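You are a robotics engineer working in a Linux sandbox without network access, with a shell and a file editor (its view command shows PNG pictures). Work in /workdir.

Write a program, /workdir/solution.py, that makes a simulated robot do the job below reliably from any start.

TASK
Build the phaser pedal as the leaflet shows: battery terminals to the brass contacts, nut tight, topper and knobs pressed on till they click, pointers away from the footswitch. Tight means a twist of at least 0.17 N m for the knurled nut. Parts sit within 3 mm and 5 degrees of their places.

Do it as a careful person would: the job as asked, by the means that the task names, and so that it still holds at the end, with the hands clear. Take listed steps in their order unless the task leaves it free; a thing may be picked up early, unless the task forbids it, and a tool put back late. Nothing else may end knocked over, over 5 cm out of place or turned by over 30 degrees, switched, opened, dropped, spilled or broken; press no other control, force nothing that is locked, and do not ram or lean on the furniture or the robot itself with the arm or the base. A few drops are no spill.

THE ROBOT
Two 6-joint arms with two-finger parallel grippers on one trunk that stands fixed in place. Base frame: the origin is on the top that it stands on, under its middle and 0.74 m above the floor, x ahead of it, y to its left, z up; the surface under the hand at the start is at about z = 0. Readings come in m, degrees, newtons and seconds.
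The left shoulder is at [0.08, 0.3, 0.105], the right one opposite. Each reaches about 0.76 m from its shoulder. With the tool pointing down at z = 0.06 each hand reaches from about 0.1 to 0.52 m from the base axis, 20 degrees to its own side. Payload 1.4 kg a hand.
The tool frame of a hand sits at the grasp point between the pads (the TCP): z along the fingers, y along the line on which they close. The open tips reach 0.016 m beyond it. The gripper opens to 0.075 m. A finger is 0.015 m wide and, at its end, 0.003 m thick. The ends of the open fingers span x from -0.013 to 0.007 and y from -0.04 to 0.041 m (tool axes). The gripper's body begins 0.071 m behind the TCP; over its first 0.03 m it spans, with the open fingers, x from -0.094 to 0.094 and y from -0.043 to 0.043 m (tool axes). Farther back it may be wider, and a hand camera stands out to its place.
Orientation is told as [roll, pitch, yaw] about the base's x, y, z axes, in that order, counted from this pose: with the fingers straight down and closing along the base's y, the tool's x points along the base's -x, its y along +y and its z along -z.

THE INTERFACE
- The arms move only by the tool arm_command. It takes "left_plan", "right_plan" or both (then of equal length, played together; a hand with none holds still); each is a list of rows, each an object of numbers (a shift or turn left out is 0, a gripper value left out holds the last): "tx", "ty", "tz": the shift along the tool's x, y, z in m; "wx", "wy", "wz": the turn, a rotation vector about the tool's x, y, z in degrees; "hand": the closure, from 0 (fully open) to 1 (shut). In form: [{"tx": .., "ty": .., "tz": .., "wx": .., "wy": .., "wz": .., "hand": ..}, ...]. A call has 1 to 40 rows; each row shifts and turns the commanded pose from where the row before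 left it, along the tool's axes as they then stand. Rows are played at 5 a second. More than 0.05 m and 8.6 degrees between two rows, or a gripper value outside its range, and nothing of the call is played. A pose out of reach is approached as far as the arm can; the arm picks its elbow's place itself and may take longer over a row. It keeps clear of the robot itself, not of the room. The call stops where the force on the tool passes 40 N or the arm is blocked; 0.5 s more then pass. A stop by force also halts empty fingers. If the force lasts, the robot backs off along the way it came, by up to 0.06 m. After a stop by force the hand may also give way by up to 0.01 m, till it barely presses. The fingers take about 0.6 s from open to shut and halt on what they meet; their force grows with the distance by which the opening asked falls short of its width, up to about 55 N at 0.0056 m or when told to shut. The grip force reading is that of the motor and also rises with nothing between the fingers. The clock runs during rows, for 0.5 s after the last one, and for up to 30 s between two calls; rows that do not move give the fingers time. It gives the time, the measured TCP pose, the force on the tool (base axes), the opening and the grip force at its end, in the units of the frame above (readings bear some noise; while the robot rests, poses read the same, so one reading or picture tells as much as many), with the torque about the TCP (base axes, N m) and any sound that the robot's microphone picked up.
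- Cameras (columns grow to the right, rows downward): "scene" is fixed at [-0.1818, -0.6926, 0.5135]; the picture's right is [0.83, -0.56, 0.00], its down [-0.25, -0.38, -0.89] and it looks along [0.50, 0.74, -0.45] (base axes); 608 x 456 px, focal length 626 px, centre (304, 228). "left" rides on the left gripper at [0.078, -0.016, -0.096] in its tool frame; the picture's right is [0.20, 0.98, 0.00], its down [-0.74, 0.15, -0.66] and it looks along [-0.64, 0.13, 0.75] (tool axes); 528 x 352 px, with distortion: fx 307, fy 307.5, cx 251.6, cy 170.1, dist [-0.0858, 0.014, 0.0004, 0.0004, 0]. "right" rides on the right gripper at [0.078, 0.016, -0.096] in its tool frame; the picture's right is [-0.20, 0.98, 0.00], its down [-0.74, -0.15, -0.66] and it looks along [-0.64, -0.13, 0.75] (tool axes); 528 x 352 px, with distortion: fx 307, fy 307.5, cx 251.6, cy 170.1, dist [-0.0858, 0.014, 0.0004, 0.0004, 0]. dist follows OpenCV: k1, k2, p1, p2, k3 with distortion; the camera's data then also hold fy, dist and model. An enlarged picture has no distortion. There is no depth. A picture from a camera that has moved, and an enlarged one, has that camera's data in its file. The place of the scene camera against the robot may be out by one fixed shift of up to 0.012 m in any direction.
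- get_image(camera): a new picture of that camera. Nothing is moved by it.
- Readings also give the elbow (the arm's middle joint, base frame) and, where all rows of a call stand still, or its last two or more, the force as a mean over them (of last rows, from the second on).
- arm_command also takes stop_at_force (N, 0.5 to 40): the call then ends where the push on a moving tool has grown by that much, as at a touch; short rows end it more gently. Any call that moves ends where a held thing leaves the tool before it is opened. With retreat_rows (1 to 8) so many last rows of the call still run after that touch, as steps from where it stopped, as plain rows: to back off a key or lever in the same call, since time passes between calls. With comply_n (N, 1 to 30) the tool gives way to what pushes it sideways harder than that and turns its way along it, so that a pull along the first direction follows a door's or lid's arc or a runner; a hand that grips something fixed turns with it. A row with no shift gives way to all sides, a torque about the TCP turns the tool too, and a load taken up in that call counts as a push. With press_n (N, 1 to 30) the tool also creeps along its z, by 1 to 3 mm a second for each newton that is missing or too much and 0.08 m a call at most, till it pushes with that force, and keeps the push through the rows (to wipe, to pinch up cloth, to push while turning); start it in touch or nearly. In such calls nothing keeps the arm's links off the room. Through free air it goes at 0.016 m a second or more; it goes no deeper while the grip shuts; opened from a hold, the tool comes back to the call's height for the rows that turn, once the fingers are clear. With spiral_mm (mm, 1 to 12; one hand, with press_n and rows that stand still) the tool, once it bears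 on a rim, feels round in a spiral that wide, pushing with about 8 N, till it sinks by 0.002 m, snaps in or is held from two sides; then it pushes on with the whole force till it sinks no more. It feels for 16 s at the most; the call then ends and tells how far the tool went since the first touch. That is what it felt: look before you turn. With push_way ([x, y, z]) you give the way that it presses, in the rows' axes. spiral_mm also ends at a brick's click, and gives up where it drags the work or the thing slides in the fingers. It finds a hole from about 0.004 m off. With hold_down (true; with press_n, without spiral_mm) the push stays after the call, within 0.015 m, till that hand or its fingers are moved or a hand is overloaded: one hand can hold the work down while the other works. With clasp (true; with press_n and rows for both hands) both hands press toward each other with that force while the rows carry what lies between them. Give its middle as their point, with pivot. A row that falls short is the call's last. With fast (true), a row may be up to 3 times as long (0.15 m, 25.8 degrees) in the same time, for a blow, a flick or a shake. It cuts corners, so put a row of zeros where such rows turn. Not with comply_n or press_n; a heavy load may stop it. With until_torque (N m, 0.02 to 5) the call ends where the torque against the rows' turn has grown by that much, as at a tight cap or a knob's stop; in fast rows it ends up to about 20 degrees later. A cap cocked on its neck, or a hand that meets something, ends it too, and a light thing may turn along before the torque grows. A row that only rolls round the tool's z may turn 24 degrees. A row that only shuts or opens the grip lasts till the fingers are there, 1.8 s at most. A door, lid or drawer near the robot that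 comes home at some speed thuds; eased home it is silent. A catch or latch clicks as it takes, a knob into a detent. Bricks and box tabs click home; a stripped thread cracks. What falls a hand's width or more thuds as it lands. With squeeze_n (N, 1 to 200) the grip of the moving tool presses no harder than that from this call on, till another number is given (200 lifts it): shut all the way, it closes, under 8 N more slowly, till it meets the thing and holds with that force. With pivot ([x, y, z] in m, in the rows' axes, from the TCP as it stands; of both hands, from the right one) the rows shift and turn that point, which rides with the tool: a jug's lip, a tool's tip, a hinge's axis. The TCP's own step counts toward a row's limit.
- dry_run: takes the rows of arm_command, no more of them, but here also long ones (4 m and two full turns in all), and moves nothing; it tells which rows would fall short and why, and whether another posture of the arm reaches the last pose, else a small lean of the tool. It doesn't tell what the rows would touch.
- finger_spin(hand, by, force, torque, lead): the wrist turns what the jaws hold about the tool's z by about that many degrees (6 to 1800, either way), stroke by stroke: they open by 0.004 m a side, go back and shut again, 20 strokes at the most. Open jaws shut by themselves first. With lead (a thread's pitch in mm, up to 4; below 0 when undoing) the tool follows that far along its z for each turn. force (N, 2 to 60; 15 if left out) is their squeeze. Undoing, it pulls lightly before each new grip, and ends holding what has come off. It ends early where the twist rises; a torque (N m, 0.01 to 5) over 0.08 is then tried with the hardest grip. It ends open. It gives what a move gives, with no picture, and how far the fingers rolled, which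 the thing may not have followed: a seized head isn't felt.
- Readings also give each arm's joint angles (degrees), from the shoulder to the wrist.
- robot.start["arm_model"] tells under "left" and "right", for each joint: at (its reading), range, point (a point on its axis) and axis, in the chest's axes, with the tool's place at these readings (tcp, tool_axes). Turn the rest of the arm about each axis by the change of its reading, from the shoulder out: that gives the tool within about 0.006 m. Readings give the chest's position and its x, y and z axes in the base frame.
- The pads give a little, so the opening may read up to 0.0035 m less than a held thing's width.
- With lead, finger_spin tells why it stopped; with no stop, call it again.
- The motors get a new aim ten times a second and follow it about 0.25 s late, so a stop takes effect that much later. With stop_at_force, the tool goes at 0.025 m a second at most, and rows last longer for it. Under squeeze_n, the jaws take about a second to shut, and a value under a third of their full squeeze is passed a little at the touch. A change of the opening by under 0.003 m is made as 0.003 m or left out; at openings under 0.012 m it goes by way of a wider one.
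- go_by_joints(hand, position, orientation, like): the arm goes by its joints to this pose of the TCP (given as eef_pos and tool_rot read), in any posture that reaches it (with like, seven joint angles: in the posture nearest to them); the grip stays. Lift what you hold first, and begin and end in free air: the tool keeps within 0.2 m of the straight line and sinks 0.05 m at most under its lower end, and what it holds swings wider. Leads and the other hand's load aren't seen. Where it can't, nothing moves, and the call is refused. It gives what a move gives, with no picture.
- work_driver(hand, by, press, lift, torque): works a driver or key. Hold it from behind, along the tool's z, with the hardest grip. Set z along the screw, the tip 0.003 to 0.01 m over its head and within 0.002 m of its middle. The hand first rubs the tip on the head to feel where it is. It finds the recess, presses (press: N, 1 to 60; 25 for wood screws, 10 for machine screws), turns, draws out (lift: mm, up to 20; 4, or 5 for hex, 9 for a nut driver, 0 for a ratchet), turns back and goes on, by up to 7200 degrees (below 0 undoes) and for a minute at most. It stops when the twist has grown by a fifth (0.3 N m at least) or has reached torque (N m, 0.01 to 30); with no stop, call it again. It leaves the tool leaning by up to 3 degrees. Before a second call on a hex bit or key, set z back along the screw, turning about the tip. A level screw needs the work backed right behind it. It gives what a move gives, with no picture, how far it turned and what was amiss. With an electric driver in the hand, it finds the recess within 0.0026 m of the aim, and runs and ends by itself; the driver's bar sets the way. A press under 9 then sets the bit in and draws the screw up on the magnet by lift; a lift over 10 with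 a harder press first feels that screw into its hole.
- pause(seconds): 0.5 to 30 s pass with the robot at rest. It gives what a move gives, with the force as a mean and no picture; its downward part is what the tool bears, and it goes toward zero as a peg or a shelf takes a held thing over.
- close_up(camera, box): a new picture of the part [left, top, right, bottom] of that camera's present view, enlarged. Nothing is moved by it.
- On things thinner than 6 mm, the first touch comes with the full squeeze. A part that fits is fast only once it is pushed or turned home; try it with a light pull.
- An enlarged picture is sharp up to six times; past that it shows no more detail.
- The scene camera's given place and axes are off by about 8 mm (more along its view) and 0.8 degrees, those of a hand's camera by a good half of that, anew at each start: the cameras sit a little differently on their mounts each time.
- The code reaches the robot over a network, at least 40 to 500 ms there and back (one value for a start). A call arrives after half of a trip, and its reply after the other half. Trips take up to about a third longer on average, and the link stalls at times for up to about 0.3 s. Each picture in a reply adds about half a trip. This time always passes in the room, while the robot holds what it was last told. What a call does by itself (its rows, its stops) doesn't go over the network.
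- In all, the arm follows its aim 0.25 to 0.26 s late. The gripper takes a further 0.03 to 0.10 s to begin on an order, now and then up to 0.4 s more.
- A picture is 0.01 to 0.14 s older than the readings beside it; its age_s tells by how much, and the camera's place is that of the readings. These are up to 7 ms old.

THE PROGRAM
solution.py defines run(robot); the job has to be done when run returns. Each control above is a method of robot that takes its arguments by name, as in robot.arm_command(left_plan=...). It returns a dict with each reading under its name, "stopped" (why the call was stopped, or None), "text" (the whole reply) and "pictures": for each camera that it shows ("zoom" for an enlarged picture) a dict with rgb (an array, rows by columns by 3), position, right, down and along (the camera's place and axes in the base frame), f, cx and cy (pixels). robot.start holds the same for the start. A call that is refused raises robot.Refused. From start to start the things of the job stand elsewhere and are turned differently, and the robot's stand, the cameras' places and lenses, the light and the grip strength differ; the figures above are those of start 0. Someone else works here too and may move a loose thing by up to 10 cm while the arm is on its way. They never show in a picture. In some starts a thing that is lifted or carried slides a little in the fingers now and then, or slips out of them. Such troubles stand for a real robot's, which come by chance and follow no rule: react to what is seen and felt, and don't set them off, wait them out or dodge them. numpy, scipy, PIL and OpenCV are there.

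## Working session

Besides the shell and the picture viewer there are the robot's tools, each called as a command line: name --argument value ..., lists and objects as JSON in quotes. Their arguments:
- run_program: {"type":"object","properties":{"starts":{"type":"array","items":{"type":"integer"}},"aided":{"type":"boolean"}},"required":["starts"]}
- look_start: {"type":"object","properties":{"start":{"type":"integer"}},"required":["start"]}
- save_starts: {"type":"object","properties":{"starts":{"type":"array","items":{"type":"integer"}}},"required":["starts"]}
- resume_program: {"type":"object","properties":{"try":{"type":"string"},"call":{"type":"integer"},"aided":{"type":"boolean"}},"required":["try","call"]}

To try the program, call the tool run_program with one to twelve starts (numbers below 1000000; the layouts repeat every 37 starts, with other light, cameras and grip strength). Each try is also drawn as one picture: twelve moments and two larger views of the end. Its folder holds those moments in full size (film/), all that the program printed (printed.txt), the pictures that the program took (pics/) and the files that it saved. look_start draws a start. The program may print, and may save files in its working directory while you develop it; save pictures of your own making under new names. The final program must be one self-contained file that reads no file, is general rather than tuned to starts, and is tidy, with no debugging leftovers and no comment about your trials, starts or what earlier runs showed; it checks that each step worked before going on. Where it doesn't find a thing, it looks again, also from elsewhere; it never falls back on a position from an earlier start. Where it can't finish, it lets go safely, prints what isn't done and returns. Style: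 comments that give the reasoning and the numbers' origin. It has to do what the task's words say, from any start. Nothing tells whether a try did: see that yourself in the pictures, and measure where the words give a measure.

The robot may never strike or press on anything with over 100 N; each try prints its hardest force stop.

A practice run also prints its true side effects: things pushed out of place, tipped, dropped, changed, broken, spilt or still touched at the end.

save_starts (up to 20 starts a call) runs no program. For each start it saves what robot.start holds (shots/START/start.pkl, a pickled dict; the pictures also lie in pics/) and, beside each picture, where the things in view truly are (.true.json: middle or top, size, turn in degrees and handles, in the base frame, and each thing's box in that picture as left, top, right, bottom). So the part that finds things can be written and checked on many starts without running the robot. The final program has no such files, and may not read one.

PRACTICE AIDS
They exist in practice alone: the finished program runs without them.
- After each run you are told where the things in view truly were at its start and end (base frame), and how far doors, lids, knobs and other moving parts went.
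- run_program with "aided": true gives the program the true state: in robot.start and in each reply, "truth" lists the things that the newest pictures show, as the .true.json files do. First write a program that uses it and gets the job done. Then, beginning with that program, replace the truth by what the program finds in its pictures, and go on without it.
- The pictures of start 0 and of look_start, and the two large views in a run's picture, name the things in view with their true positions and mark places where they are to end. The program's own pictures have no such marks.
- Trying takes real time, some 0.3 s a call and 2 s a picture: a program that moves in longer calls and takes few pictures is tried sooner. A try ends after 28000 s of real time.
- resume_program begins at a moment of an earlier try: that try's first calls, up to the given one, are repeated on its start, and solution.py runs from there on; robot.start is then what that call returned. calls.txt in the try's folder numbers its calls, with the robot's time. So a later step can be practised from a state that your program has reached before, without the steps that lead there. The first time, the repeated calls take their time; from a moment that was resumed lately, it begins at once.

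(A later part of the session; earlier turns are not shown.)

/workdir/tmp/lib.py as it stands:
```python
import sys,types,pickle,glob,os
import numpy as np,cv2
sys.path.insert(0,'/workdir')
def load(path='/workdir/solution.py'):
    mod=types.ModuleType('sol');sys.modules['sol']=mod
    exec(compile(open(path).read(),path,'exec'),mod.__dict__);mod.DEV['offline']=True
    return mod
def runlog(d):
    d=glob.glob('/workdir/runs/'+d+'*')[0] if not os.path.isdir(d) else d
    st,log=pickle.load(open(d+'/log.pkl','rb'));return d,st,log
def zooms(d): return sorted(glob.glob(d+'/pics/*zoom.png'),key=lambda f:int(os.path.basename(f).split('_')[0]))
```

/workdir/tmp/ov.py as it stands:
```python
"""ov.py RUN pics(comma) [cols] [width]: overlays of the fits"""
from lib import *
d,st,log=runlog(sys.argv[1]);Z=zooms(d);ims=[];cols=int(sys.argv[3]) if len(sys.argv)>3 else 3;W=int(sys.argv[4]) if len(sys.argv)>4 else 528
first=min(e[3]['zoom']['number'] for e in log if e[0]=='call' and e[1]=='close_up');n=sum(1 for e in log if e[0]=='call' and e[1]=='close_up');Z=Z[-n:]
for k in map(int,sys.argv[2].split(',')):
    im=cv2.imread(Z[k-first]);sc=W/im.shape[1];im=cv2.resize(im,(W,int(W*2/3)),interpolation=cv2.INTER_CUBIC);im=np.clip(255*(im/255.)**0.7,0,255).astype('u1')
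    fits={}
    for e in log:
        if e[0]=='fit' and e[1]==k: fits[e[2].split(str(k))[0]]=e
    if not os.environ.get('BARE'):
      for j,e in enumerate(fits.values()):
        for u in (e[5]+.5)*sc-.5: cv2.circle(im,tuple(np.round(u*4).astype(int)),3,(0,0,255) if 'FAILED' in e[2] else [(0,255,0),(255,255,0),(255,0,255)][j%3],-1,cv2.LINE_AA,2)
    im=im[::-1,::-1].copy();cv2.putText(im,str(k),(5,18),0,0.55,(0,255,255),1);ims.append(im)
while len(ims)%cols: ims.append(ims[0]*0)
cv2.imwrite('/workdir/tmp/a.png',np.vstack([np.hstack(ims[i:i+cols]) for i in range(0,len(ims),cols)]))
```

run_program --starts '[194,195,196,197,198,199,200,201,202,203,204,229]'

```text
start 194: the program ran to its end; ended at 1067 s after 977 calls; force stops 0; side effects: none; picture: runs/040_start194/film.png
truly, at the start (base frame, m): pedal base middle [0.233, -0.049, 0.034], turned -96.0 degrees; pedal jack middle [0.245, 0.221, 0.016], turned -83.0 degrees; pedal jack middle [0.3, 0.228, 0.016], turned -83.0 degrees; block battery middle [0.368, 0.195, 0.015], turned -83.0 degrees; phaser circuit board middle [0.274, 0.153, 0.032], turned -83.0 degrees; pedal shell middle [0.298, -0.202, 0.027], turned -96.0 degrees; footswitch topper middle [0.258, -0.3, 0.013], turned -6.0 degrees; pointer knob middle [0.292, -0.26, 0.015], turned -96.0 degrees; pointer knob middle [0.318, -0.306, 0.015], turned -96.0 degrees; pointer knob middle [0.352, -0.265, 0.015], turned -96.0 degrees; teal band t-shirt middle [0.513, -0.321, 0.032], its own corners (two of the hem, then the upper outer ends) [[0.434, -0.325, 0.001], [0.506, -0.317, 0.001], [0.562, -0.419, 0.001], [0.458, -0.244, 0.001]], the middle of its top edge [0.597, -0.343, 0.005], 21% lying open; pedal leaflet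 middle [0.558, 0.256, 0.133], turned -87.0 degrees; pedal hardware board middle [0.294, -0.242, 0.005], turned -96.0 degrees; pedal electronics board middle [0.31, 0.188, 0.008], turned -83.0 degrees; kitchen scale tare button middle [0.194, 0.645, 0.159], slid to -0.0 (shut 0.0, open 0.002); kitchen scale middle [0.28, 0.7, 0.149], turned -90.0 degrees
truly, at the end (base frame, m): pedal base middle [0.233, -0.048, 0.034], turned -96.0 degrees; pedal jack middle [0.258, -0.07, 0.017], turned -96.0 degrees; block battery middle [0.213, -0.048, 0.016], turned -96.0 degrees; phaser circuit board middle [0.263, -0.052, 0.044], turned -96.0 degrees; pedal shell middle [0.232, -0.049, 0.028], turned -96.0 degrees; knurled nut middle [0.184, -0.043, 0.053], turned -179.0 degrees; footswitch topper middle [0.184, -0.043, 0.066], turned 39.0 degrees; pointer knob middle [0.293, -0.259, 0.015], turned -96.0 degrees; pointer knob middle [0.318, -0.307, 0.015], turned -96.0 degrees; pointer knob middle [0.372, -0.435, 0.008], turned -27.0 degrees; pedal hardware board middle [0.296, -0.241, 0.005], turned -96.0 degrees; pedal electronics board middle [0.31, 0.188, 0.008], turned -83.0 degrees; teal band t-shirt middle [0.513, -0.321, 0.032], its own corners (two of the hem, then the upper outer ends) [[0.434, -0.325, 0.001], [0.506, -0.317, 0.001], [0.562, -0.419, 0.001], [0.458, -0.244, 0.001]], the middle of its top edge [0.597, -0.343, 0.005], 21% lying open; pedal leaflet middle [0.558, 0.256, 0.133], turned -87.0 degrees; kitchen scale tare button middle [0.194, 0.645, 0.159], slid to -0.0 (shut 0.0, open 0.002)
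truly, parts that move: kitchen scale tare button slides from 0 (shut) to 2 (open) mm: -0 at the start, -0 to -0 on the way, -0 at the end
1 DROP first jack; shift79; shift88; DROP shell; DROP nut; DROP topper; shift180; shift180; shift89; topper or its neighbour is no long; shift90; DROP black knob; shift108; no hand can take black knob as it ; shift118; no hand can take black knob as it ; shift78; no hand can take black knob as it ; shift75; no hand can take black knob as it ; shift107; no hand can take black knob as it ; shift99; no hand can take black knob as it 
real 1509.7511668205261 cpu 178.765415796

start 195: the program ran to its end; ended at 654 s after 478 calls; force stops 0; side effects: none; picture: runs/040_start195/film.png
truly, at the start (base frame, m): pedal base middle [0.296, -0.056, 0.034], turned -97.0 degrees; pedal jack middle [0.242, 0.229, 0.016], turned -100.0 degrees; pedal jack middle [0.297, 0.22, 0.016], turned -100.0 degrees; block battery middle [0.352, 0.169, 0.015], turned -100.0 degrees; phaser circuit board middle [0.25, 0.156, 0.032], turned -100.0 degrees; pedal shell middle [0.299, -0.208, 0.027], turned -90.0 degrees; knurled nut middle [0.239, -0.267, 0.011], turned 0.0 degrees; footswitch topper middle [0.269, -0.31, 0.013], turned 0.0 degrees; pointer knob middle [0.299, -0.266, 0.015], turned -90.0 degrees; pointer knob middle [0.329, -0.31, 0.015], turned -90.0 degrees; pointer knob middle [0.359, -0.266, 0.015], turned -90.0 degrees; teal band t-shirt middle [0.513, -0.321, 0.032], its own corners (two of the hem, then the upper outer ends) [[0.434, -0.325, 0.001], [0.506, -0.317, 0.001], [0.562, -0.419, 0.001], [0.458, -0.244, 0.001]], the middle of its top edge [0.597, -0.343, 0.005], 21% lying open; pedal hardware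 board middle [0.299, -0.248, 0.005], turned -90.0 degrees; pedal leaflet middle [0.577, 0.254, 0.133], turned -88.0 degrees; pedal electronics board middle [0.295, 0.179, 0.008], turned -100.0 degrees; toaster browning dial middle [0.422, 0.7, 0.178], turned to 100.0 degrees (shut 0.0, open 250.0)
truly, at the end (base frame, m): pedal base middle [0.296, -0.056, 0.034], turned -97.0 degrees; pedal jack middle [0.321, -0.078, 0.017], turned -97.0 degrees; pedal jack middle [0.326, -0.042, 0.017], turned 83.0 degrees; block battery middle [0.277, -0.053, 0.016], turned -98.0 degrees; phaser circuit board middle [0.327, -0.06, 0.044], turned -97.0 degrees; pedal shell middle [0.299, -0.208, 0.027], turned -90.0 degrees; knurled nut middle [0.239, -0.267, 0.011], turned 0.0 degrees; footswitch topper middle [0.269, -0.31, 0.013], turned 0.0 degrees; pointer knob middle [0.299, -0.266, 0.015], turned -90.0 degrees; pointer knob middle [0.329, -0.31, 0.015], turned -90.0 degrees; pointer knob middle [0.359, -0.266, 0.015], turned -90.0 degrees; pedal hardware board middle [0.299, -0.248, 0.005], turned -90.0 degrees; pedal electronics board middle [0.295, 0.179, 0.008], turned -100.0 degrees; teal band t-shirt middle [0.513, -0.321, 0.032], its own corners (two of the hem, then the upper outer ends) [[0.434, -0.325, 0.001], [0.506, -0.317, 0.001], [0.562, -0.419, 0.001], [0.458, -0.244, 0.001]], the middle of its top edge [0.597, -0.343, 0.005], 21% lying open; pedal leaflet middle [0.577, 0.254, 0.133], turned -88.0 degrees
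truly, parts that move: toaster browning dial turns from 0 (shut) to 250 (open) degrees: 100 at the start, 100 to 100 on the way, 100 at the end
0 DROP battery; DROP battery; DROP battery; shift179; shift88; DROP board; DROP board; DROP board; ALL DONE
real 887.4173104763031 cpu 85.138007611

start 196: the program ran to its end; ended at 309 s after 778 calls; force stops 0; side effects: none; picture: runs/040_start196/film.png
truly, at the start (base frame, m): pedal base middle [0.285, -0.026, 0.034], turned -98.0 degrees; pedal jack middle [0.23, 0.281, 0.016], turned -90.0 degrees; pedal jack middle [0.285, 0.281, 0.016], turned -90.0 degrees; block battery middle [0.348, 0.24, 0.015], turned -90.0 degrees; phaser circuit board middle [0.25, 0.21, 0.032], turned -90.0 degrees; pedal shell middle [0.29, -0.145, 0.027], turned -90.0 degrees; knurled nut middle [0.23, -0.203, 0.011], turned 0.0 degrees; pointer knob middle [0.32, -0.247, 0.015], turned -90.0 degrees; teal band t-shirt middle [0.513, -0.271, 0.032], its own corners (two of the hem, then the upper outer ends) [[0.434, -0.275, 0.001], [0.506, -0.267, 0.001], [0.562, -0.369, 0.001], [0.458, -0.194, 0.001]], the middle of its top edge [0.597, -0.293, 0.005], 21% lying open; pedal electronics board middle [0.29, 0.24, 0.008], turned -90.0 degrees; pedal leaflet middle [0.576, 0.307, 0.133], turned -93.0 degrees; pedal hardware board middle [0.29, -0.185, 0.005], turned -90.0 degrees
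truly, at the end (base frame, m): pedal base middle [0.285, -0.026, 0.034], turned -98.0 degrees; pedal jack middle [0.177, 0.27, 0.011], turned 15.0 degrees; pedal jack middle [0.285, 0.281, 0.016], turned -90.0 degrees; block battery middle [0.348, 0.24, 0.015], turned -90.0 degrees; phaser circuit board middle [0.25, 0.21, 0.032], turned -90.0 degrees; pedal shell middle [0.29, -0.145, 0.027], turned -90.0 degrees; knurled nut middle [0.23, -0.203, 0.011], turned 0.0 degrees; footswitch topper middle [0.26, -0.247, 0.013], turned 0.0 degrees; pointer knob middle [0.29, -0.203, 0.015], turned -90.0 degrees; pointer knob middle [0.32, -0.247, 0.015], turned -90.0 degrees; pointer knob middle [0.35, -0.203, 0.015], turned -90.0 degrees; pedal electronics board middle [0.29, 0.24, 0.008], turned -90.0 degrees; pedal hardware board middle [0.29, -0.185, 0.005], turned -90.0 degrees; teal band t-shirt middle [0.513, -0.271, 0.032], its own corners (two of the hem, then the upper outer ends) [[0.434, -0.275, 0.001], [0.506, -0.267, 0.001], [0.562, -0.369, 0.001], [0.458, -0.194, 0.001]], the middle of its top edge [0.597, -0.293, 0.005], 21% lying open; pedal leaflet middle [0.576, 0.307, 0.133], turned -93.0 degrees
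1 DROP first jack; first jack is no longer where it w; shift90; no hand can take first jack as it ; shift92; no hand can take first jack as it ; shift90; no hand can take first jack as it ; shift86; no hand can take first jack as it ; shift94; no hand can take first jack as it ; shift90; no hand can take first jack as it 
real 574.931459903717 cpu 69.622002589

start 197: the program ran to its end; ended at 1053 s after 1475 calls; force stops 0; side effects: none; picture: runs/040_start197/film.png
truly, at the start (base frame, m): pedal base middle [0.22, -0.05, 0.034], turned -92.0 degrees; pedal jack middle [0.185, 0.215, 0.016], turned -80.0 degrees; pedal jack middle [0.239, 0.224, 0.016], turned -80.0 degrees; block battery middle [0.308, 0.195, 0.015], turned -80.0 degrees; phaser circuit board middle [0.216, 0.149, 0.032], turned -80.0 degrees; pedal shell middle [0.24, -0.195, 0.027], turned -90.0 degrees; knurled nut middle [0.18, -0.253, 0.011], turned 0.0 degrees; footswitch topper middle [0.21, -0.297, 0.013], turned 0.0 degrees; pointer knob middle [0.24, -0.253, 0.015], turned -90.0 degrees; pointer knob middle [0.27, -0.297, 0.015], turned -90.0 degrees; pointer knob middle [0.3, -0.253, 0.015], turned -90.0 degrees; teal band t-shirt middle [0.463, -0.321, 0.032], its own corners (two of the hem, then the upper outer ends) [[0.384, -0.325, 0.001], [0.456, -0.317, 0.001], [0.512, -0.419, 0.001], [0.408, -0.244, 0.001]], the middle of its top edge [0.547, -0.343, 0.005], 21% lying open; pedal leaflet middle [0.516, 0.254, 0.133], turned -88.0 degrees; pedal hardware board middle [0.24, -0.235, 0.005], turned -90.0 degrees; pedal electronics board middle [0.251, 0.185, 0.008], turned -80.0 degrees; kitchen scale tare button middle [0.144, 0.645, 0.159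], slid to -0.0 (shut 0.0, open 0.002)
truly, at the end (base frame, m): pedal base middle [0.219, -0.048, 0.034], turned -94.0 degrees; pedal jack middle [0.248, -0.031, 0.017], turned 86.0 degrees; pedal shell middle [0.219, -0.048, 0.028], turned -94.0 degrees; knurled nut middle [0.17, -0.044, 0.053], turned 123.0 degrees; footswitch topper middle [0.17, -0.044, 0.066], turned 131.0 degrees; pointer knob middle [0.266, -0.037, 0.059], turned -93.0 degrees; pointer knob middle [0.264, -0.065, 0.059], turned -96.0 degrees; pointer knob middle [0.238, -0.049, 0.059], turned -94.0 degrees; pedal hardware board middle [0.238, -0.235, 0.005], turned -89.0 degrees; pedal electronics board middle [0.251, 0.185, 0.008], turned -80.0 degrees; teal band t-shirt middle [0.463, -0.321, 0.032], its own corners (two of the hem, then the upper outer ends) [[0.384, -0.325, 0.001], [0.456, -0.317, 0.001], [0.512, -0.419, 0.001], [0.408, -0.244, 0.001]], the middle of its top edge [0.547, -0.343, 0.005], 21% lying open; pedal leaflet middle [0.516, 0.254, 0.133], turned -88.0 degrees
truly, parts that move: kitchen scale tare button slides from 0 (shut) to 2 (open) mm: -0 at the start, -0 to -0 on the way, -0 at the end
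1 DROP first jack; shift1; SHOVE; pedal is no longer where it was; DROP shell; DROP nut; DROP topper; shift179; fingers did not get hold of topper; shift180; fingers did not get hold of topper; shift179; shift88; shift179; shift95; topper is no longer where it was; shift88; shift179; shift84; DROP red knob; shift91; ALL DONE
real 1583.7495906352997 cpu 119.212133622

start 198: the program ran to its end; ended at 358 s after 357 calls; force stops 0; side effects: none; picture: runs/040_start198/film.png
truly, at the start (base frame, m): pedal base middle [0.228, -0.012, 0.034], turned -99.0 degrees; pedal jack middle [0.189, 0.263, 0.016], turned -84.0 degrees; pedal jack middle [0.244, 0.269, 0.016], turned -84.0 degrees; block battery middle [0.31, 0.234, 0.015], turned -84.0 degrees; phaser circuit board middle [0.216, 0.195, 0.032], turned -84.0 degrees; pedal shell middle [0.247, -0.141, 0.027], turned -90.0 degrees; knurled nut middle [0.187, -0.199, 0.011], turned 0.0 degrees; teal band t-shirt middle [0.463, -0.271, 0.032], its own corners (two of the hem, then the upper outer ends) [[0.384, -0.275, 0.001], [0.456, -0.267, 0.001], [0.512, -0.369, 0.001], [0.408, -0.194, 0.001]], the middle of its top edge [0.547, -0.293, 0.005], 21% lying open; pedal leaflet middle [0.537, 0.303, 0.133], turned -87.0 degrees; pedal electronics board middle [0.253, 0.229, 0.008], turned -84.0 degrees; pedal hardware board middle [0.247, -0.181, 0.005], turned -90.0 degrees
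truly, at the end (base frame, m): pedal base middle [0.228, -0.012, 0.034], turned -99.0 degrees; pedal jack middle [0.253, -0.035, 0.017], turned -99.0 degrees; pedal jack middle [0.259, 0.001, 0.017], turned 81.0 degrees; block battery middle [0.209, -0.01, 0.016], turned -99.0 degrees; phaser circuit board middle [0.259, -0.018, 0.044], turned -99.0 degrees; pedal shell middle [0.247, -0.141, 0.027], turned -90.0 degrees; knurled nut middle [0.187, -0.199, 0.011], turned 0.0 degrees; footswitch topper middle [0.217, -0.243, 0.013], turned 0.0 degrees; pointer knob middle [0.247, -0.199, 0.015], turned -90.0 degrees; pointer knob middle [0.277, -0.243, 0.015], turned -90.0 degrees; pointer knob middle [0.307, -0.199, 0.015], turned -90.0 degrees; pedal hardware board middle [0.247, -0.181, 0.005], turned -90.0 degrees; pedal electronics board middle [0.253, 0.229, 0.008], turned -84.0 degrees; teal band t-shirt middle [0.463, -0.271, 0.032], its own corners (two of the hem, then the upper outer ends) [[0.384, -0.275, 0.001], [0.456, -0.267, 0.001], [0.512, -0.369, 0.001], [0.408, -0.194, 0.001]], the middle of its top edge [0.547, -0.293, 0.005], 21% lying open; pedal leaflet middle [0.537, 0.303, 0.133], turned -87.0 degrees
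0 DROP battery; DROP battery; DROP battery; DROP board; DROP board; DROP board; ALL DONE
real 593.6686062812805 cpu 65.47235651

start 199: the program ran to its end; ended at 448 s after 356 calls; force stops 0; side effects: none; picture: runs/040_start199/film.png
truly, at the start (base frame, m): pedal base middle [0.245, -0.013, 0.034], turned -91.0 degrees; pedal jack middle [0.199, 0.281, 0.016], turned -103.0 degrees; pedal jack middle [0.253, 0.269, 0.016], turned -103.0 degrees; block battery middle [0.306, 0.216, 0.015], turned -103.0 degrees; phaser circuit board middle [0.204, 0.208, 0.032], turned -103.0 degrees; pedal shell middle [0.249, -0.158, 0.027], turned -91.0 degrees; knurled nut middle [0.188, -0.215, 0.011], turned -1.0 degrees; footswitch topper middle [0.217, -0.26, 0.013], turned -1.0 degrees; pointer knob middle [0.248, -0.216, 0.015], turned -91.0 degrees; pointer knob middle [0.277, -0.261, 0.015], turned -91.0 degrees; pointer knob middle [0.308, -0.217, 0.015], turned -91.0 degrees; teal band t-shirt middle [0.463, -0.271, 0.032], its own corners (two of the hem, then the upper outer ends) [[0.384, -0.275, 0.001], [0.456, -0.267, 0.001], [0.512, -0.369, 0.001], [0.408, -0.194, 0.001]], the middle of its top edge [0.547, -0.293, 0.005], 21% lying open; pedal leaflet middle [0.517, 0.302, 0.133], turned -96.0 degrees; pedal electronics board middle [0.249, 0.228, 0.008], turned -103.0 degrees; pedal hardware board middle [0.248, -0.198, 0.005], turned -91.0 degrees
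truly, at the end (base frame, m): pedal base middle [0.245, -0.013, 0.034], turned -92.0 degrees; pedal jack middle [0.272, -0.032, 0.017], turned -92.0 degrees; block battery middle [0.226, -0.013, 0.016], turned -91.0 degrees; phaser circuit board middle [0.276, -0.014, 0.044], turned -92.0 degrees; pedal shell middle [0.249, -0.158, 0.027], turned -91.0 degrees; knurled nut middle [0.188, -0.215, 0.011], turned -1.0 degrees; footswitch topper middle [0.217, -0.26, 0.013], turned -1.0 degrees; pointer knob middle [0.248, -0.216, 0.015], turned -91.0 degrees; pointer knob middle [0.277, -0.261, 0.015], turned -91.0 degrees; pointer knob middle [0.308, -0.217, 0.015], turned -91.0 degrees; pedal hardware board middle [0.248, -0.198, 0.005], turned -91.0 degrees; pedal electronics board middle [0.249, 0.228, 0.008], turned -103.0 degrees; teal band t-shirt middle [0.463, -0.271, 0.032], its own corners (two of the hem, then the upper outer ends) [[0.384, -0.275, 0.001], [0.456, -0.267, 0.001], [0.512, -0.369, 0.001], [0.408, -0.194, 0.001]], the middle of its top edge [0.547, -0.293, 0.005], 21% lying open; pedal leaflet middle [0.517, 0.302, 0.133], turned -96.0 degrees
0 DROP battery; DROP battery; DROP battery; DROP board; DROP board; DROP board; ALL DONE
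real 681.2031588554382 cpu 64.971709758

start 200: the program ran to its end; ended at 648 s after 568 calls; force stops 0; side effects: none; picture: runs/040_start200/film.png
truly, at the start (base frame, m): pedal base middle [0.244, -0.015, 0.034], turned -90.0 degrees; pedal jack middle [0.238, 0.272, 0.016], turned -94.0 degrees; pedal jack middle [0.293, 0.268, 0.016], turned -94.0 degrees; block battery middle [0.353, 0.222, 0.015], turned -94.0 degrees; phaser circuit board middle [0.253, 0.2, 0.032], turned -94.0 degrees; pedal shell middle [0.288, -0.16, 0.027], turned -86.0 degrees; knurled nut middle [0.231, -0.221, 0.011], turned 4.0 degrees; footswitch topper middle [0.264, -0.263, 0.013], turned 4.0 degrees; pointer knob middle [0.291, -0.217, 0.015], turned -86.0 degrees; pointer knob middle [0.324, -0.259, 0.015], turned -86.0 degrees; pointer knob middle [0.351, -0.214, 0.015], turned -86.0 degrees; teal band t-shirt middle [0.513, -0.271, 0.032], its own corners (two of the hem, then the upper outer ends) [[0.434, -0.275, 0.001], [0.506, -0.267, 0.001], [0.562, -0.369, 0.001], [0.458, -0.194, 0.001]], the middle of its top edge [0.597, -0.293, 0.005], 21% lying open; pedal electronics board middle [0.295, 0.227, 0.008], turned -94.0 degrees; pedal leaflet middle [0.579, 0.302, 0.133], turned -92.0 degrees; pedal hardware board middle [0.29, -0.199, 0.005], turned -86.0 degrees
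truly, at the end (base frame, m): pedal base middle [0.244, -0.015, 0.034], turned -90.0 degrees; pedal jack middle [0.272, -0.033, 0.017], turned -90.0 degrees; block battery middle [0.226, -0.015, 0.016], turned -90.0 degrees; phaser circuit board middle [0.276, -0.014, 0.044], turned -90.0 degrees; pedal shell middle [0.288, -0.16, 0.027], turned -86.0 degrees; knurled nut middle [0.231, -0.221, 0.011], turned 4.0 degrees; footswitch topper middle [0.264, -0.263, 0.013], turned 4.0 degrees; pointer knob middle [0.291, -0.217, 0.015], turned -86.0 degrees; pointer knob middle [0.324, -0.259, 0.015], turned -86.0 degrees; pointer knob middle [0.351, -0.214, 0.015], turned -86.0 degrees; pedal hardware board middle [0.29, -0.199, 0.005], turned -86.0 degrees; pedal electronics board middle [0.294, 0.227, 0.008], turned -95.0 degrees; teal band t-shirt middle [0.513, -0.271, 0.032], its own corners (two of the hem, then the upper outer ends) [[0.434, -0.275, 0.001], [0.506, -0.267, 0.001], [0.562, -0.369, 0.001], [0.458, -0.194, 0.001]], the middle of its top edge [0.597, -0.293, 0.005], 21% lying open; pedal leaflet middle [0.579, 0.302, 0.133], turned -92.0 degrees
0 DROP battery; DROP battery; DROP battery; battery is not in its seat; shift0; no hand can take battery as it lie; shift1; no hand can take battery as it lie; shift1; no hand can take battery as it lie; shift1; no hand can take battery as it lie; shift1; no hand can take battery as it lie; DROP board; DROP board; shift102; left hand was held up on its way; shift103; board or its neighbour is no longe; shift103; shift102; DROP board; pedal is no longer where it was; ALL DONE
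real 886.4114174842834 cpu 114.116727374

start 201: the program ran to its end; ended at 632 s after 513 calls; force stops 0; side effects: none; picture: runs/040_start201/film.png
truly, at the start (base frame, m): pedal base middle [0.302, -0.027, 0.034], turned -81.0 degrees; pedal jack middle [0.23, 0.274, 0.016], turned -89.0 degrees; pedal jack middle [0.285, 0.275, 0.016], turned -89.0 degrees; block battery middle [0.349, 0.235, 0.015], turned -89.0 degrees; phaser circuit board middle [0.251, 0.204, 0.032], turned -89.0 degrees; pedal shell middle [0.3, -0.146, 0.027], turned -92.0 degrees; knurled nut middle [0.238, -0.201, 0.011], turned -2.0 degrees; footswitch topper middle [0.266, -0.247, 0.013], turned -2.0 degrees; pointer knob middle [0.298, -0.204, 0.015], turned -92.0 degrees; pointer knob middle [0.326, -0.249, 0.015], turned -92.0 degrees; pointer knob middle [0.358, -0.207, 0.015], turned -92.0 degrees; teal band t-shirt middle [0.513, -0.271, 0.032], its own corners (two of the hem, then the upper outer ends) [[0.434, -0.275, 0.001], [0.506, -0.267, 0.001], [0.562, -0.369, 0.001], [0.458, -0.194, 0.001]], the middle of its top edge [0.597, -0.293, 0.005], 21% lying open; pedal electronics board middle [0.291, 0.234, 0.008], turned -89.0 degrees; pedal leaflet middle [0.573, 0.29, 0.133], turned -90.0 degrees; pedal hardware board middle [0.299, -0.186, 0.005], turned -92.0 degrees
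truly, at the end (base frame, m): pedal base middle [0.302, -0.027, 0.034], turned -81.0 degrees; pedal jack middle [0.332, -0.04, 0.017], turned -81.0 degrees; pedal jack middle [0.326, -0.004, 0.017], turned 99.0 degrees; block battery middle [0.284, -0.031, 0.016], turned -80.0 degrees; phaser circuit board middle [0.333, -0.022, 0.044], turned -80.0 degrees; pedal shell middle [0.3, -0.146, 0.027], turned -92.0 degrees; knurled nut middle [0.238, -0.201, 0.011], turned -2.0 degrees; footswitch topper middle [0.266, -0.247, 0.013], turned -2.0 degrees; pointer knob middle [0.298, -0.204, 0.015], turned -92.0 degrees; pointer knob middle [0.326, -0.249, 0.015], turned -92.0 degrees; pointer knob middle [0.358, -0.207, 0.015], turned -92.0 degrees; pedal hardware board middle [0.299, -0.186, 0.005], turned -92.0 degrees; pedal electronics board middle [0.291, 0.234, 0.008], turned -89.0 degrees; teal band t-shirt middle [0.513, -0.271, 0.032], its own corners (two of the hem, then the upper outer ends) [[0.434, -0.275, 0.001], [0.506, -0.267, 0.001], [0.562, -0.369, 0.001], [0.458, -0.194, 0.001]], the middle of its top edge [0.597, -0.293, 0.005], 21% lying open; pedal leaflet middle [0.573, 0.29, 0.133], turned -90.0 degrees
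0 battery slipped out of fingers; shift91; DROP battery; shift92; DROP battery; shift1; DROP board; shift101; DROP board; DROP board; ALL DONE
real 857.7648952007294 cpu 85.455375934

start 202: the program ran to its end; ended at 386 s after 388 calls; force stops 0; side effects: none; picture: runs/040_start202/film.png
truly, at the start (base frame, m): pedal base middle [0.281, -0.06, 0.034], turned -98.0 degrees; pedal jack middle [0.244, 0.228, 0.016], turned -82.0 degrees; pedal jack middle [0.298, 0.236, 0.016], turned -82.0 degrees; block battery middle [0.366, 0.204, 0.015], turned -82.0 degrees; phaser circuit board middle [0.273, 0.161, 0.032], turned -82.0 degrees; pedal shell middle [0.29, -0.195, 0.027], turned -90.0 degrees; knurled nut middle [0.23, -0.253, 0.011], turned 0.0 degrees; footswitch topper middle [0.26, -0.297, 0.013], turned 0.0 degrees; pointer knob middle [0.29, -0.253, 0.015], turned -90.0 degrees; pointer knob middle [0.32, -0.297, 0.015], turned -90.0 degrees; pointer knob middle [0.35, -0.253, 0.015], turned -90.0 degrees; teal band t-shirt middle [0.513, -0.321, 0.032], its own corners (two of the hem, then the upper outer ends) [[0.434, -0.325, 0.001], [0.506, -0.317, 0.001], [0.562, -0.419, 0.001], [0.458, -0.244, 0.001]], the middle of its top edge [0.597, -0.343, 0.005], 21% lying open; pedal hardware board middle [0.29, -0.235, 0.005], turned -90.0 degrees; pedal electronics board middle [0.308, 0.196, 0.008], turned -82.0 degrees; pedal leaflet middle [0.586, 0.24, 0.133], turned -90.0 degrees; lantern glass board middle [0.285, 0.305, -0.24], turned -90.0 degrees
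truly, at the end (base frame, m): pedal base middle [0.281, -0.06, 0.034], turned -98.0 degrees; pedal jack middle [0.305, -0.083, 0.017], turned -98.0 degrees; block battery middle [0.262, -0.058, 0.016], turned -98.0 degrees; phaser circuit board middle [0.312, -0.065, 0.044], turned -98.0 degrees; pedal shell middle [0.29, -0.195, 0.027], turned -90.0 degrees; knurled nut middle [0.23, -0.253, 0.011], turned 0.0 degrees; footswitch topper middle [0.26, -0.297, 0.013], turned 0.0 degrees; pointer knob middle [0.29, -0.253, 0.015], turned -90.0 degrees; pointer knob middle [0.32, -0.297, 0.015], turned -90.0 degrees; pointer knob middle [0.35, -0.253, 0.015], turned -90.0 degrees; pedal hardware board middle [0.29, -0.235, 0.005], turned -90.0 degrees; pedal electronics board middle [0.308, 0.196, 0.008], turned -82.0 degrees; teal band t-shirt middle [0.513, -0.321, 0.032], its own corners (two of the hem, then the upper outer ends) [[0.434, -0.325, 0.001], [0.506, -0.317, 0.001], [0.562, -0.419, 0.001], [0.458, -0.244, 0.001]], the middle of its top edge [0.597, -0.343, 0.005], 21% lying open; lantern metalwork board middle [0.285, 0.01, -0.236], turned -90.0 degrees; pedal leaflet middle [0.586, 0.24, 0.133], turned -90.0 degrees
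0 DROP battery; DROP battery; DROP battery; DROP board; shift102; DROP board; DROP board; ALL DONE
real 630.8768057823181 cpu 73.457746462

start 203: the program ran to its end; ended at 585 s after 468 calls; force stops 0; side effects: none; picture: runs/040_start203/film.png
truly, at the start (base frame, m): pedal base middle [0.241, -0.018, 0.034], turned -109.0 degrees; pedal jack middle [0.184, 0.256, 0.016], turned -77.0 degrees; pedal jack middle [0.237, 0.268, 0.016], turned -77.0 degrees; block battery middle [0.308, 0.242, 0.015], turned -77.0 degrees; phaser circuit board middle [0.219, 0.191, 0.032], turned -77.0 degrees; pedal shell middle [0.247, -0.151, 0.027], turned -96.0 degrees; knurled nut middle [0.181, -0.202, 0.011], turned -6.0 degrees; footswitch topper middle [0.206, -0.249, 0.013], turned -6.0 degrees; teal band t-shirt middle [0.463, -0.271, 0.032], its own corners (two of the hem, then the upper outer ends) [[0.384, -0.275, 0.001], [0.456, -0.267, 0.001], [0.512, -0.369, 0.001], [0.408, -0.194, 0.001]], the middle of its top edge [0.547, -0.293, 0.005], 21% lying open; pedal leaflet middle [0.52, 0.296, 0.133], turned -92.0 degrees; pedal electronics board middle [0.251, 0.229, 0.008], turned -77.0 degrees; pedal hardware board middle [0.242, -0.191, 0.005], turned -96.0 degrees
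truly, at the end (base frame, m): pedal base middle [0.241, -0.018, 0.034], turned -110.0 degrees; pedal jack middle [0.262, -0.044, 0.017], turned -110.0 degrees; block battery middle [0.224, -0.011, 0.016], turned -110.0 degrees; phaser circuit board middle [0.271, -0.029, 0.044], turned -110.0 degrees; pedal shell middle [0.247, -0.151, 0.027], turned -96.0 degrees; knurled nut middle [0.181, -0.202, 0.011], turned -6.0 degrees; footswitch topper middle [0.206, -0.249, 0.013], turned -6.0 degrees; pointer knob middle [0.24, -0.209, 0.015], turned -96.0 degrees; pointer knob middle [0.265, -0.256, 0.015], turned -96.0 degrees; pointer knob middle [0.3, -0.216, 0.015], turned -96.0 degrees; pedal hardware board middle [0.242, -0.191, 0.005], turned -96.0 degrees; pedal electronics board middle [0.251, 0.229, 0.008], turned -77.0 degrees; teal band t-shirt middle [0.463, -0.271, 0.032], its own corners (two of the hem, then the upper outer ends) [[0.384, -0.275, 0.001], [0.456, -0.267, 0.001], [0.512, -0.369, 0.001], [0.408, -0.194, 0.001]], the middle of its top edge [0.547, -0.293, 0.005], 21% lying open; pedal leaflet middle [0.52, 0.296, 0.133], turned -92.0 degrees
0 DROP battery; battery is no longer where it was; battery slipped out of fingers; shift92; DROP battery; DROP board; DROP board; DROP board; board slipped out of fingers; shift103; ALL DONE
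real 829.6889455318451 cpu 87.594724299

start 204: the program ran to its end; ended at 807 s after 759 calls; force stops 0; side effects: none; picture: runs/040_start204/film.png
truly, at the start (base frame, m): pedal base middle [0.277, -0.031, 0.034], turned -90.0 degrees; pedal jack middle [0.241, 0.287, 0.016], turned -102.0 degrees; pedal jack middle [0.295, 0.275, 0.016], turned -102.0 degrees; block battery middle [0.348, 0.222, 0.015], turned -102.0 degrees; phaser circuit board middle [0.245, 0.213, 0.032], turned -102.0 degrees; pedal shell middle [0.304, -0.146, 0.027], turned -95.0 degrees; knurled nut middle [0.238, -0.198, 0.011], turned -5.0 degrees; footswitch topper middle [0.264, -0.245, 0.013], turned -5.0 degrees; pointer knob middle [0.324, -0.251, 0.015], turned -95.0 degrees; pointer knob middle [0.358, -0.21, 0.015], turned -95.0 degrees; teal band t-shirt middle [0.513, -0.271, 0.032], its own corners (two of the hem, then the upper outer ends) [[0.434, -0.275, 0.001], [0.506, -0.267, 0.001], [0.562, -0.369, 0.001], [0.458, -0.194, 0.001]], the middle of its top edge [0.597, -0.293, 0.005], 21% lying open; pedal electronics board middle [0.291, 0.234, 0.008], turned -102.0 degrees; pedal leaflet middle [0.58, 0.291, 0.133], turned -89.0 degrees; pedal hardware board middle [0.3, -0.186, 0.005], turned -95.0 degrees
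truly, at the end (base frame, m): pedal base middle [0.277, -0.03, 0.034], turned -91.0 degrees; pedal jack middle [0.305, -0.013, 0.017], turned 89.0 degrees; block battery middle [0.258, -0.03, 0.016], turned -91.0 degrees; pedal shell middle [0.276, -0.03, 0.028], turned -91.0 degrees; knurled nut middle [0.228, -0.029, 0.053], turned -142.0 degrees; footswitch topper middle [0.228, -0.029, 0.066], turned 103.0 degrees; pointer knob middle [0.323, -0.017, 0.059], turned -90.0 degrees; pointer knob middle [0.322, -0.045, 0.059], turned -90.0 degrees; pointer knob middle [0.295, -0.031, 0.059], turned -90.0 degrees; pedal hardware board middle [0.299, -0.179, 0.005], turned -94.0 degrees; pedal electronics board middle [0.291, 0.234, 0.008], turned -102.0 degrees; teal band t-shirt middle [0.511, -0.271, 0.03], its own corners (two of the hem, then the upper outer ends) [[0.434, -0.276, 0.001], [0.506, -0.267, 0.001], [0.562, -0.369, 0.001], [0.458, -0.194, 0.001]], the middle of its top edge [0.597, -0.293, 0.005], 21% lying open; pedal leaflet middle [0.58, 0.291, 0.133], turned -89.0 degrees
truly, parts that move: heated propagator warmth selector turns from 0 (shut) to 150 (open) degrees: 0 at the start, 0 to 0 on the way, 0 at the end
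1 DROP first jack; DROP shell; DROP nut; SHOVE; pedal is no longer where it was; DROP topper; shift86; DROP red knob; shift88; shift91; ALL DONE
real 1241.6574366092682 cpu 77.282804283

start 229: the program ran to its end; ended at 391 s after 361 calls; force stops 0; side effects: none; picture: runs/040_start229/film.png
truly, at the start (base frame, m): pedal base middle [0.285, -0.066, 0.034], turned -67.0 degrees; pedal jack middle [0.228, 0.221, 0.016], turned -94.0 degrees; pedal jack middle [0.282, 0.218, 0.016], turned -94.0 degrees; block battery middle [0.343, 0.173, 0.015], turned -94.0 degrees; phaser circuit board middle [0.243, 0.15, 0.032], turned -94.0 degrees; pedal shell middle [0.299, -0.204, 0.027], turned -96.0 degrees; knurled nut middle [0.234, -0.255, 0.011], turned -6.0 degrees; footswitch topper middle [0.259, -0.302, 0.013], turned -6.0 degrees; pointer knob middle [0.293, -0.262, 0.015], turned -96.0 degrees; pointer knob middle [0.318, -0.309, 0.015], turned -96.0 degrees; pointer knob middle [0.353, -0.268, 0.015], turned -96.0 degrees; teal band t-shirt middle [0.513, -0.321, 0.032], its own corners (two of the hem, then the upper outer ends) [[0.434, -0.325, 0.001], [0.506, -0.317, 0.001], [0.562, -0.419, 0.001], [0.458, -0.244, 0.001]], the middle of its top edge [0.597, -0.343, 0.005], 21% lying open; pedal hardware board middle [0.295, -0.244, 0.005], turned -96.0 degrees; pedal leaflet middle [0.593, 0.259, 0.133], turned -89.0 degrees; pedal electronics board middle [0.285, 0.177, 0.008], turned -94.0 degrees; kitchen scale tare button middle [0.194, 0.645, 0.159], slid to -0.0 (shut 0.0, open 0.002)
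truly, at the end (base frame, m): pedal base middle [0.285, -0.066, 0.034], turned -67.0 degrees; pedal jack middle [0.318, -0.072, 0.017], turned -67.0 degrees; pedal jack middle [0.303, -0.038, 0.017], turned 113.0 degrees; block battery middle [0.268, -0.074, 0.016], turned -67.0 degrees; phaser circuit board middle [0.313, -0.054, 0.044], turned -67.0 degrees; pedal shell middle [0.299, -0.204, 0.027], turned -96.0 degrees; knurled nut middle [0.234, -0.255, 0.011], turned -6.0 degrees; footswitch topper middle [0.259, -0.302, 0.013], turned -6.0 degrees; pointer knob middle [0.293, -0.262, 0.015], turned -96.0 degrees; pointer knob middle [0.318, -0.309, 0.015], turned -96.0 degrees; pointer knob middle [0.353, -0.268, 0.015], turned -96.0 degrees; pedal hardware board middle [0.295, -0.244, 0.005], turned -96.0 degrees; pedal electronics board middle [0.285, 0.177, 0.008], turned -94.0 degrees; teal band t-shirt middle [0.513, -0.321, 0.032], its own corners (two of the hem, then the upper outer ends) [[0.434, -0.325, 0.001], [0.506, -0.317, 0.001], [0.562, -0.419, 0.001], [0.458, -0.244, 0.001]], the middle of its top edge [0.597, -0.343, 0.005], 21% lying open; pedal leaflet middle [0.593, 0.259, 0.133], turned -89.0 degrees
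truly, parts that move: kitchen scale tare button slides from 0 (shut) to 2 (open) mm: -0 at the start, -0 to -0 on the way, -0 at the end
0 DROP battery; DROP battery; DROP battery; DROP board; DROP board; DROP board; ALL DONE
real 625.4562950134277 cpu 65.840828489
```

```bash
cd /workdir; grep -n -E "TROUBLE|grip |found|watch batt|lowered|done|shift" runs/040_start200/trace.txt | sed -n 14,110p | cut -c1-170 | grep -A60 "grip battery" | tail -62
```

```text
189:108 115.2   grip battery -90 0 14
209:123 134.3   TROUBLE DROP battery
220:134 141.9    found fallen battery l66 0.42/0.77 at [318.67 249.3    4.82] t1 y35.2
224:137 149.4   grip battery -90 0 14
245:152 166.5   TROUBLE DROP battery
256:163 174.3    found fallen battery l73 0.43/0.80 at [296.65 237.95   7.5 ] t4 y63.7
260:166 181.8   grip battery -90 5 10
285:185 199.9   TROUBLE DROP battery
296:196 208.5    found fallen battery l82 0.47/0.81 at [280.22 246.03   5.79] t2 y-8.2
300:199 216.0   grip battery -90 5 7
328:213 231.4   watch battery: miss [ 2.26  1.49 76.01  0.81 -0.32  0.26] doubt [0.53 0.43 0.32 0.16 0.19 0.24]
334:216 234.3   watch battery: miss [-0.26  0.8  19.02 -0.09 -0.06  0.02] doubt [0.06 0.06 0.09 0.15 0.15 0.12]
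339:219 236.4   watch battery: miss [-0.35  0.83 11.    0.18  0.31  0.08] doubt [0.06 0.06 0.08 0.13 0.13 0.11]
340:220 239.5   lowered battery to 0.0: [ 0.22  0.29  0.89  0.09 -0.05  0.1 ] F 2.6
346:223 241.0   watch battery: miss [ 0.18  0.72  0.53 -0.1   0.03  0.12] doubt [0.1  0.21 0.31 0.27 0.26 0.2 ]
357:230 248.5   watch battery: miss [ 0.03  1.71  2.03  0.72 -0.71  0.71] doubt [0.09 0.23 0.52 0.28 0.22 0.18]
358:230 248.5   TROUBLE the battery is not in its seat
364:236 258.6   TROUBLE no hand can take the battery as it lies
379:247 265.8    found fallen battery l99 0.58/0.79 at [233.16 -16.59   8.72] t1 y0.5
384:253 279.4   TROUBLE no hand can take the battery as it lies
399:264 286.6    found fallen battery l101 0.58/0.79 at [233.06 -16.72   8.76] t1 y0.5
404:270 300.4   TROUBLE no hand can take the battery as it lies
419:281 307.5    found fallen battery l103 0.58/0.80 at [233.08 -16.94   8.55] t1 y0.5
424:287 321.7   TROUBLE no hand can take the battery as it lies
439:298 328.9    found fallen battery l105 0.57/0.80 at [232.93 -16.85   8.78] t1 y0.5
444:304 343.1   TROUBLE no hand can take the battery as it lies
459:315 350.2    found fallen battery l107 0.57/0.79 at [233.08 -17.25   8.2 ] t1 y0.5
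469:320 359.1   watch battery: miss [ 0.11  0.67  0.43 -0.97  0.09  0.07] doubt [0.09 0.08 0.09 0.19 0.22 0.13]
470:320 359.1  done battery [ 0.11  0.67  0.43 -0.97  0.09  0.07]
471:320 359.1 CHECKPOINT done battery at call 320
475:323 362.2   grip circuit board 0 0 14
493:338 379.3   TROUBLE DROP circuit board
503:349 387.9    found fallen circuit board l116 0.37/0.76 at [272.47 210.17  14.45] t0 y31.9
507:352 398.3   grip circuit board 0 0 14
528:371 416.9   TROUBLE DROP circuit board
540:386 434.8    found fallen circuit board l127 0.53/0.66 at [243.23 250.03  28.09] t102 y-146.5
548:395 450.1   shift circuit board by left w68 leans 37 -35 landing 30
559:402 458.5   TROUBLE the left hand was held up on its way
568:411 469.6   shift circuit board by left w68 leans 3 15 landing 100
574:414 473.2   TROUBLE the circuit board or its neighbour is no longer where it was
583:423 482.6   shift circuit board by left w68 leans 7 20 landing 100
614:453 514.3    found fallen circuit board l138 0.44/0.69 at [356.05 209.08  26.78] t102 y166.3
622:462 529.0   shift circuit board by left w68 leans 37 35 landing 30
655:492 562.7    found fallen circuit board l146 0.32/0.75 at [359.26 217.04   3.94] t0 y1.7
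659:495 572.8   grip circuit board 0 0 14
679:512 589.8   TROUBLE DROP circuit board
689:523 597.8    found fallen circuit board l154 0.28/0.73 at [379.29 204.21   4.58] t2 y33.9
693:526 608.0   grip circuit board 0 5 14
722:543 624.3   TROUBLE the pedal is no longer where it was
724:545 624.3    found base r165 0.34/0.72 at [247.22 -17.94   1.33] 1.5
744:558 638.4   lowered circuit board to 0.0: [ 0.33  0.14  0.32 -0.05  0.1  -0.04] F 0.6
758:568 646.8  done circuit board [ 0.31  0.53  0.08  0.16 -0.18 -0.09]
759:568 646.8 CHECKPOINT done circuit board at call 568
```

```bash
cd /workdir; grep -E "TROUBLE|found fallen|shift" runs/040_start194/trace.txt | tail -14 | cut -c1-170; grep -E "TROUBLE|found fallen|shift" runs/040_start196/trace.txt | head -5 | cut -c1-170; grep "dry" runs/040_start196/trace.txt | cut -c14-150 | sed 's/[0-9.]\+//g' | sort | uniq -c | sort -rn | head -5; grep "dry" runs/040_start194/trace.txt | tail -30 | cut -c14-150 | sed 's/[0-9.]\+//g' | sort | uniq -c | sort -rn | head -5
```

```text
730 766.2    found fallen topper r248 0.45/0.86 at [ 285.99 -205.77    4.64] t1 y31.8
799 828.8   TROUBLE DROP black knob
856 900.5    found fallen black knob r320 0.32/0.65 at [271.48 -80.65  29.77] t108 y-101.3
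862 915.7   TROUBLE no hand can take the black knob as it lies
881 933.8    found fallen black knob r328 0.48/0.73 at [287.79 -74.27  12.36] t118 y-94.2
887 948.4   TROUBLE no hand can take the black knob as it lies
905 967.2    found fallen black knob r335 0.40/0.71 at [302.96 -66.17  18.79] t78 y172.5
911 980.4   TROUBLE no hand can take the black knob as it lies
929 1000.6    found fallen black knob r342 0.32/0.71 at [303.3  -64.78  15.55] t75 y172.3
935 1013.7   TROUBLE no hand can take the black knob as it lies
947 1021.6    found fallen black knob r345 0.41/0.71 at [280.92 -78.77  28.5 ] t107 y-97.9
953 1034.8   TROUBLE no hand can take the black knob as it lies
971 1053.7    found fallen black knob r352 0.56/0.76 at [285.34 -74.44  24.94] t99 y-7.6
977 1066.6   TROUBLE no hand can take the black knob as it lies
 38  47.6   TROUBLE DROP first jack
 50  57.0    found fallen first jack l24 0.29/0.74 at [169.03 267.4  -10.05] t23 y106.8
 57  70.0   TROUBLE the first jack is no longer where it was
 69  78.9    found fallen first jack l28 0.29/0.77 at [157.58 275.5    9.1 ] t90 y106.3
175  91.3   TROUBLE no hand can take the first jack as it lies
    174 dry left hand would fall short: row , ,  (row : the arm would meet the robot's body; short by  m and  degrees; no clear post
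    164 dry left hand would fall short: row ,  (row : the arm would meet the robot's body; short by  m and  degrees; no clear posture
     94 dry left hand would fall short: row , ,  (row : the arm would meet the robot's body; short by  m and  degrees; no clear postu
     58 dry every row is in reach
     44 dry right hand would fall short: row , ,  (row : the arm would meet the other arm; short by  m and  degrees; no clear posture
     22  dry every row is in reach
      8 dry every row is in reach
```

```bash
cd /workdir; awk '$1>=219 && $1<=231' runs/040_start200/trace.txt | cut -c1-190; cd tmp; python3 ov.py 040_start200 93,94,95,96 2 600
```

```text
219 236.4    see base r93 0.53/0.74 s2 len 739 d[-0.    0.01 -0.05 -0.07 -0.03 -0.06]
219 236.4    see battery r93 0.39/0.71 s3 len 61 d[ 0.04 -0.02  0.17  0.01  0.08  0.01]
219 236.4   watch battery: miss [-0.35  0.83 11.    0.18  0.31  0.08] doubt [0.06 0.06 0.08 0.13 0.13 0.11]
220 239.5   lowered battery to 0.0: [ 0.22  0.29  0.89  0.09 -0.05  0.1 ] F 2.6
222 241.0      rival base 0.71 s5 -> 0.71 s5 len 1014 d[ 0.16 -0.28 -0.43  0.13  0.26  0.13]
222 241.0    see base l94 0.51/0.71 s5 len 1013 d[ 0.17 -0.28 -0.43  0.13  0.26  0.13]
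222 241.0    see battery l94 0.62/0.82 s0 len 172 d[-0.09  0.13  0.04 -0.02  0.04  0.02]
223 241.0      rival base 0.72 s3 -> 0.73 s1 len 710 d[-0.17  0.2   0.03 -0.07  0.   -0.15]
223 241.0    see base r95 0.48/0.72 s3 len 711 d[-0.19  0.2   0.03 -0.07  0.01 -0.13]
223 241.0   watch battery: miss [ 0.18  0.72  0.53 -0.1   0.03  0.12] doubt [0.1  0.21 0.31 0.27 0.26 0.2 ]
223 241.0 CHECKPOINT in battery at call 223
225 244.5   standby 380 -28 12 0 [  78.02 -148.12  175.46]
226 244.5    dry every row is in reach
229 248.5      rival base 0.68 s4 -> 0.68 s3 len 1046 d[ 0.18 -0.77  1.11 -0.05  0.07 -0.05]
229 248.5    see base l96 0.51/0.68 s4 len 1046 d[ 0.18 -0.77  1.12 -0.05  0.07 -0.05]
229 248.5    see battery l96 0.61/0.82 s2 len 203 d[-0.06  0.57  0.78 -0.04 -1.04  0.59]
230 248.5      rival base 0.40 s41 -> 0.70 s54 len 759 d[ 0.78  6.44  4.03  1.44  0.5  -0.51]
230 248.5    see base r97 0.20/0.40 s41 len 839 d[-1.18  4.82 -0.08  1.15 -0.12 -0.03] FAILED
230 248.5      rival battery 0.59 s28 -> 0.62 s11 len 163 d[ 1.89  5.88  2.96 -0.63  1.23 -2.92]
230 248.5    see battery r97 0.33/0.59 s28 len 164 d[-0.37  5.05  4.56  1.56  0.29 -0.05]
230 248.5   watch battery: miss [ 0.03  1.71  2.03  0.72 -0.71  0.71] doubt [0.09 0.23 0.52 0.28 0.22 0.18]
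230 248.5   TROUBLE the battery is not in its seat
230 248.5 CHECKPOINT trouble at call 230
230 248.5   standby 430 -28 12 35 [  46.26 -180.79  196.6 ]
231 248.5    dry every row is in reach
```

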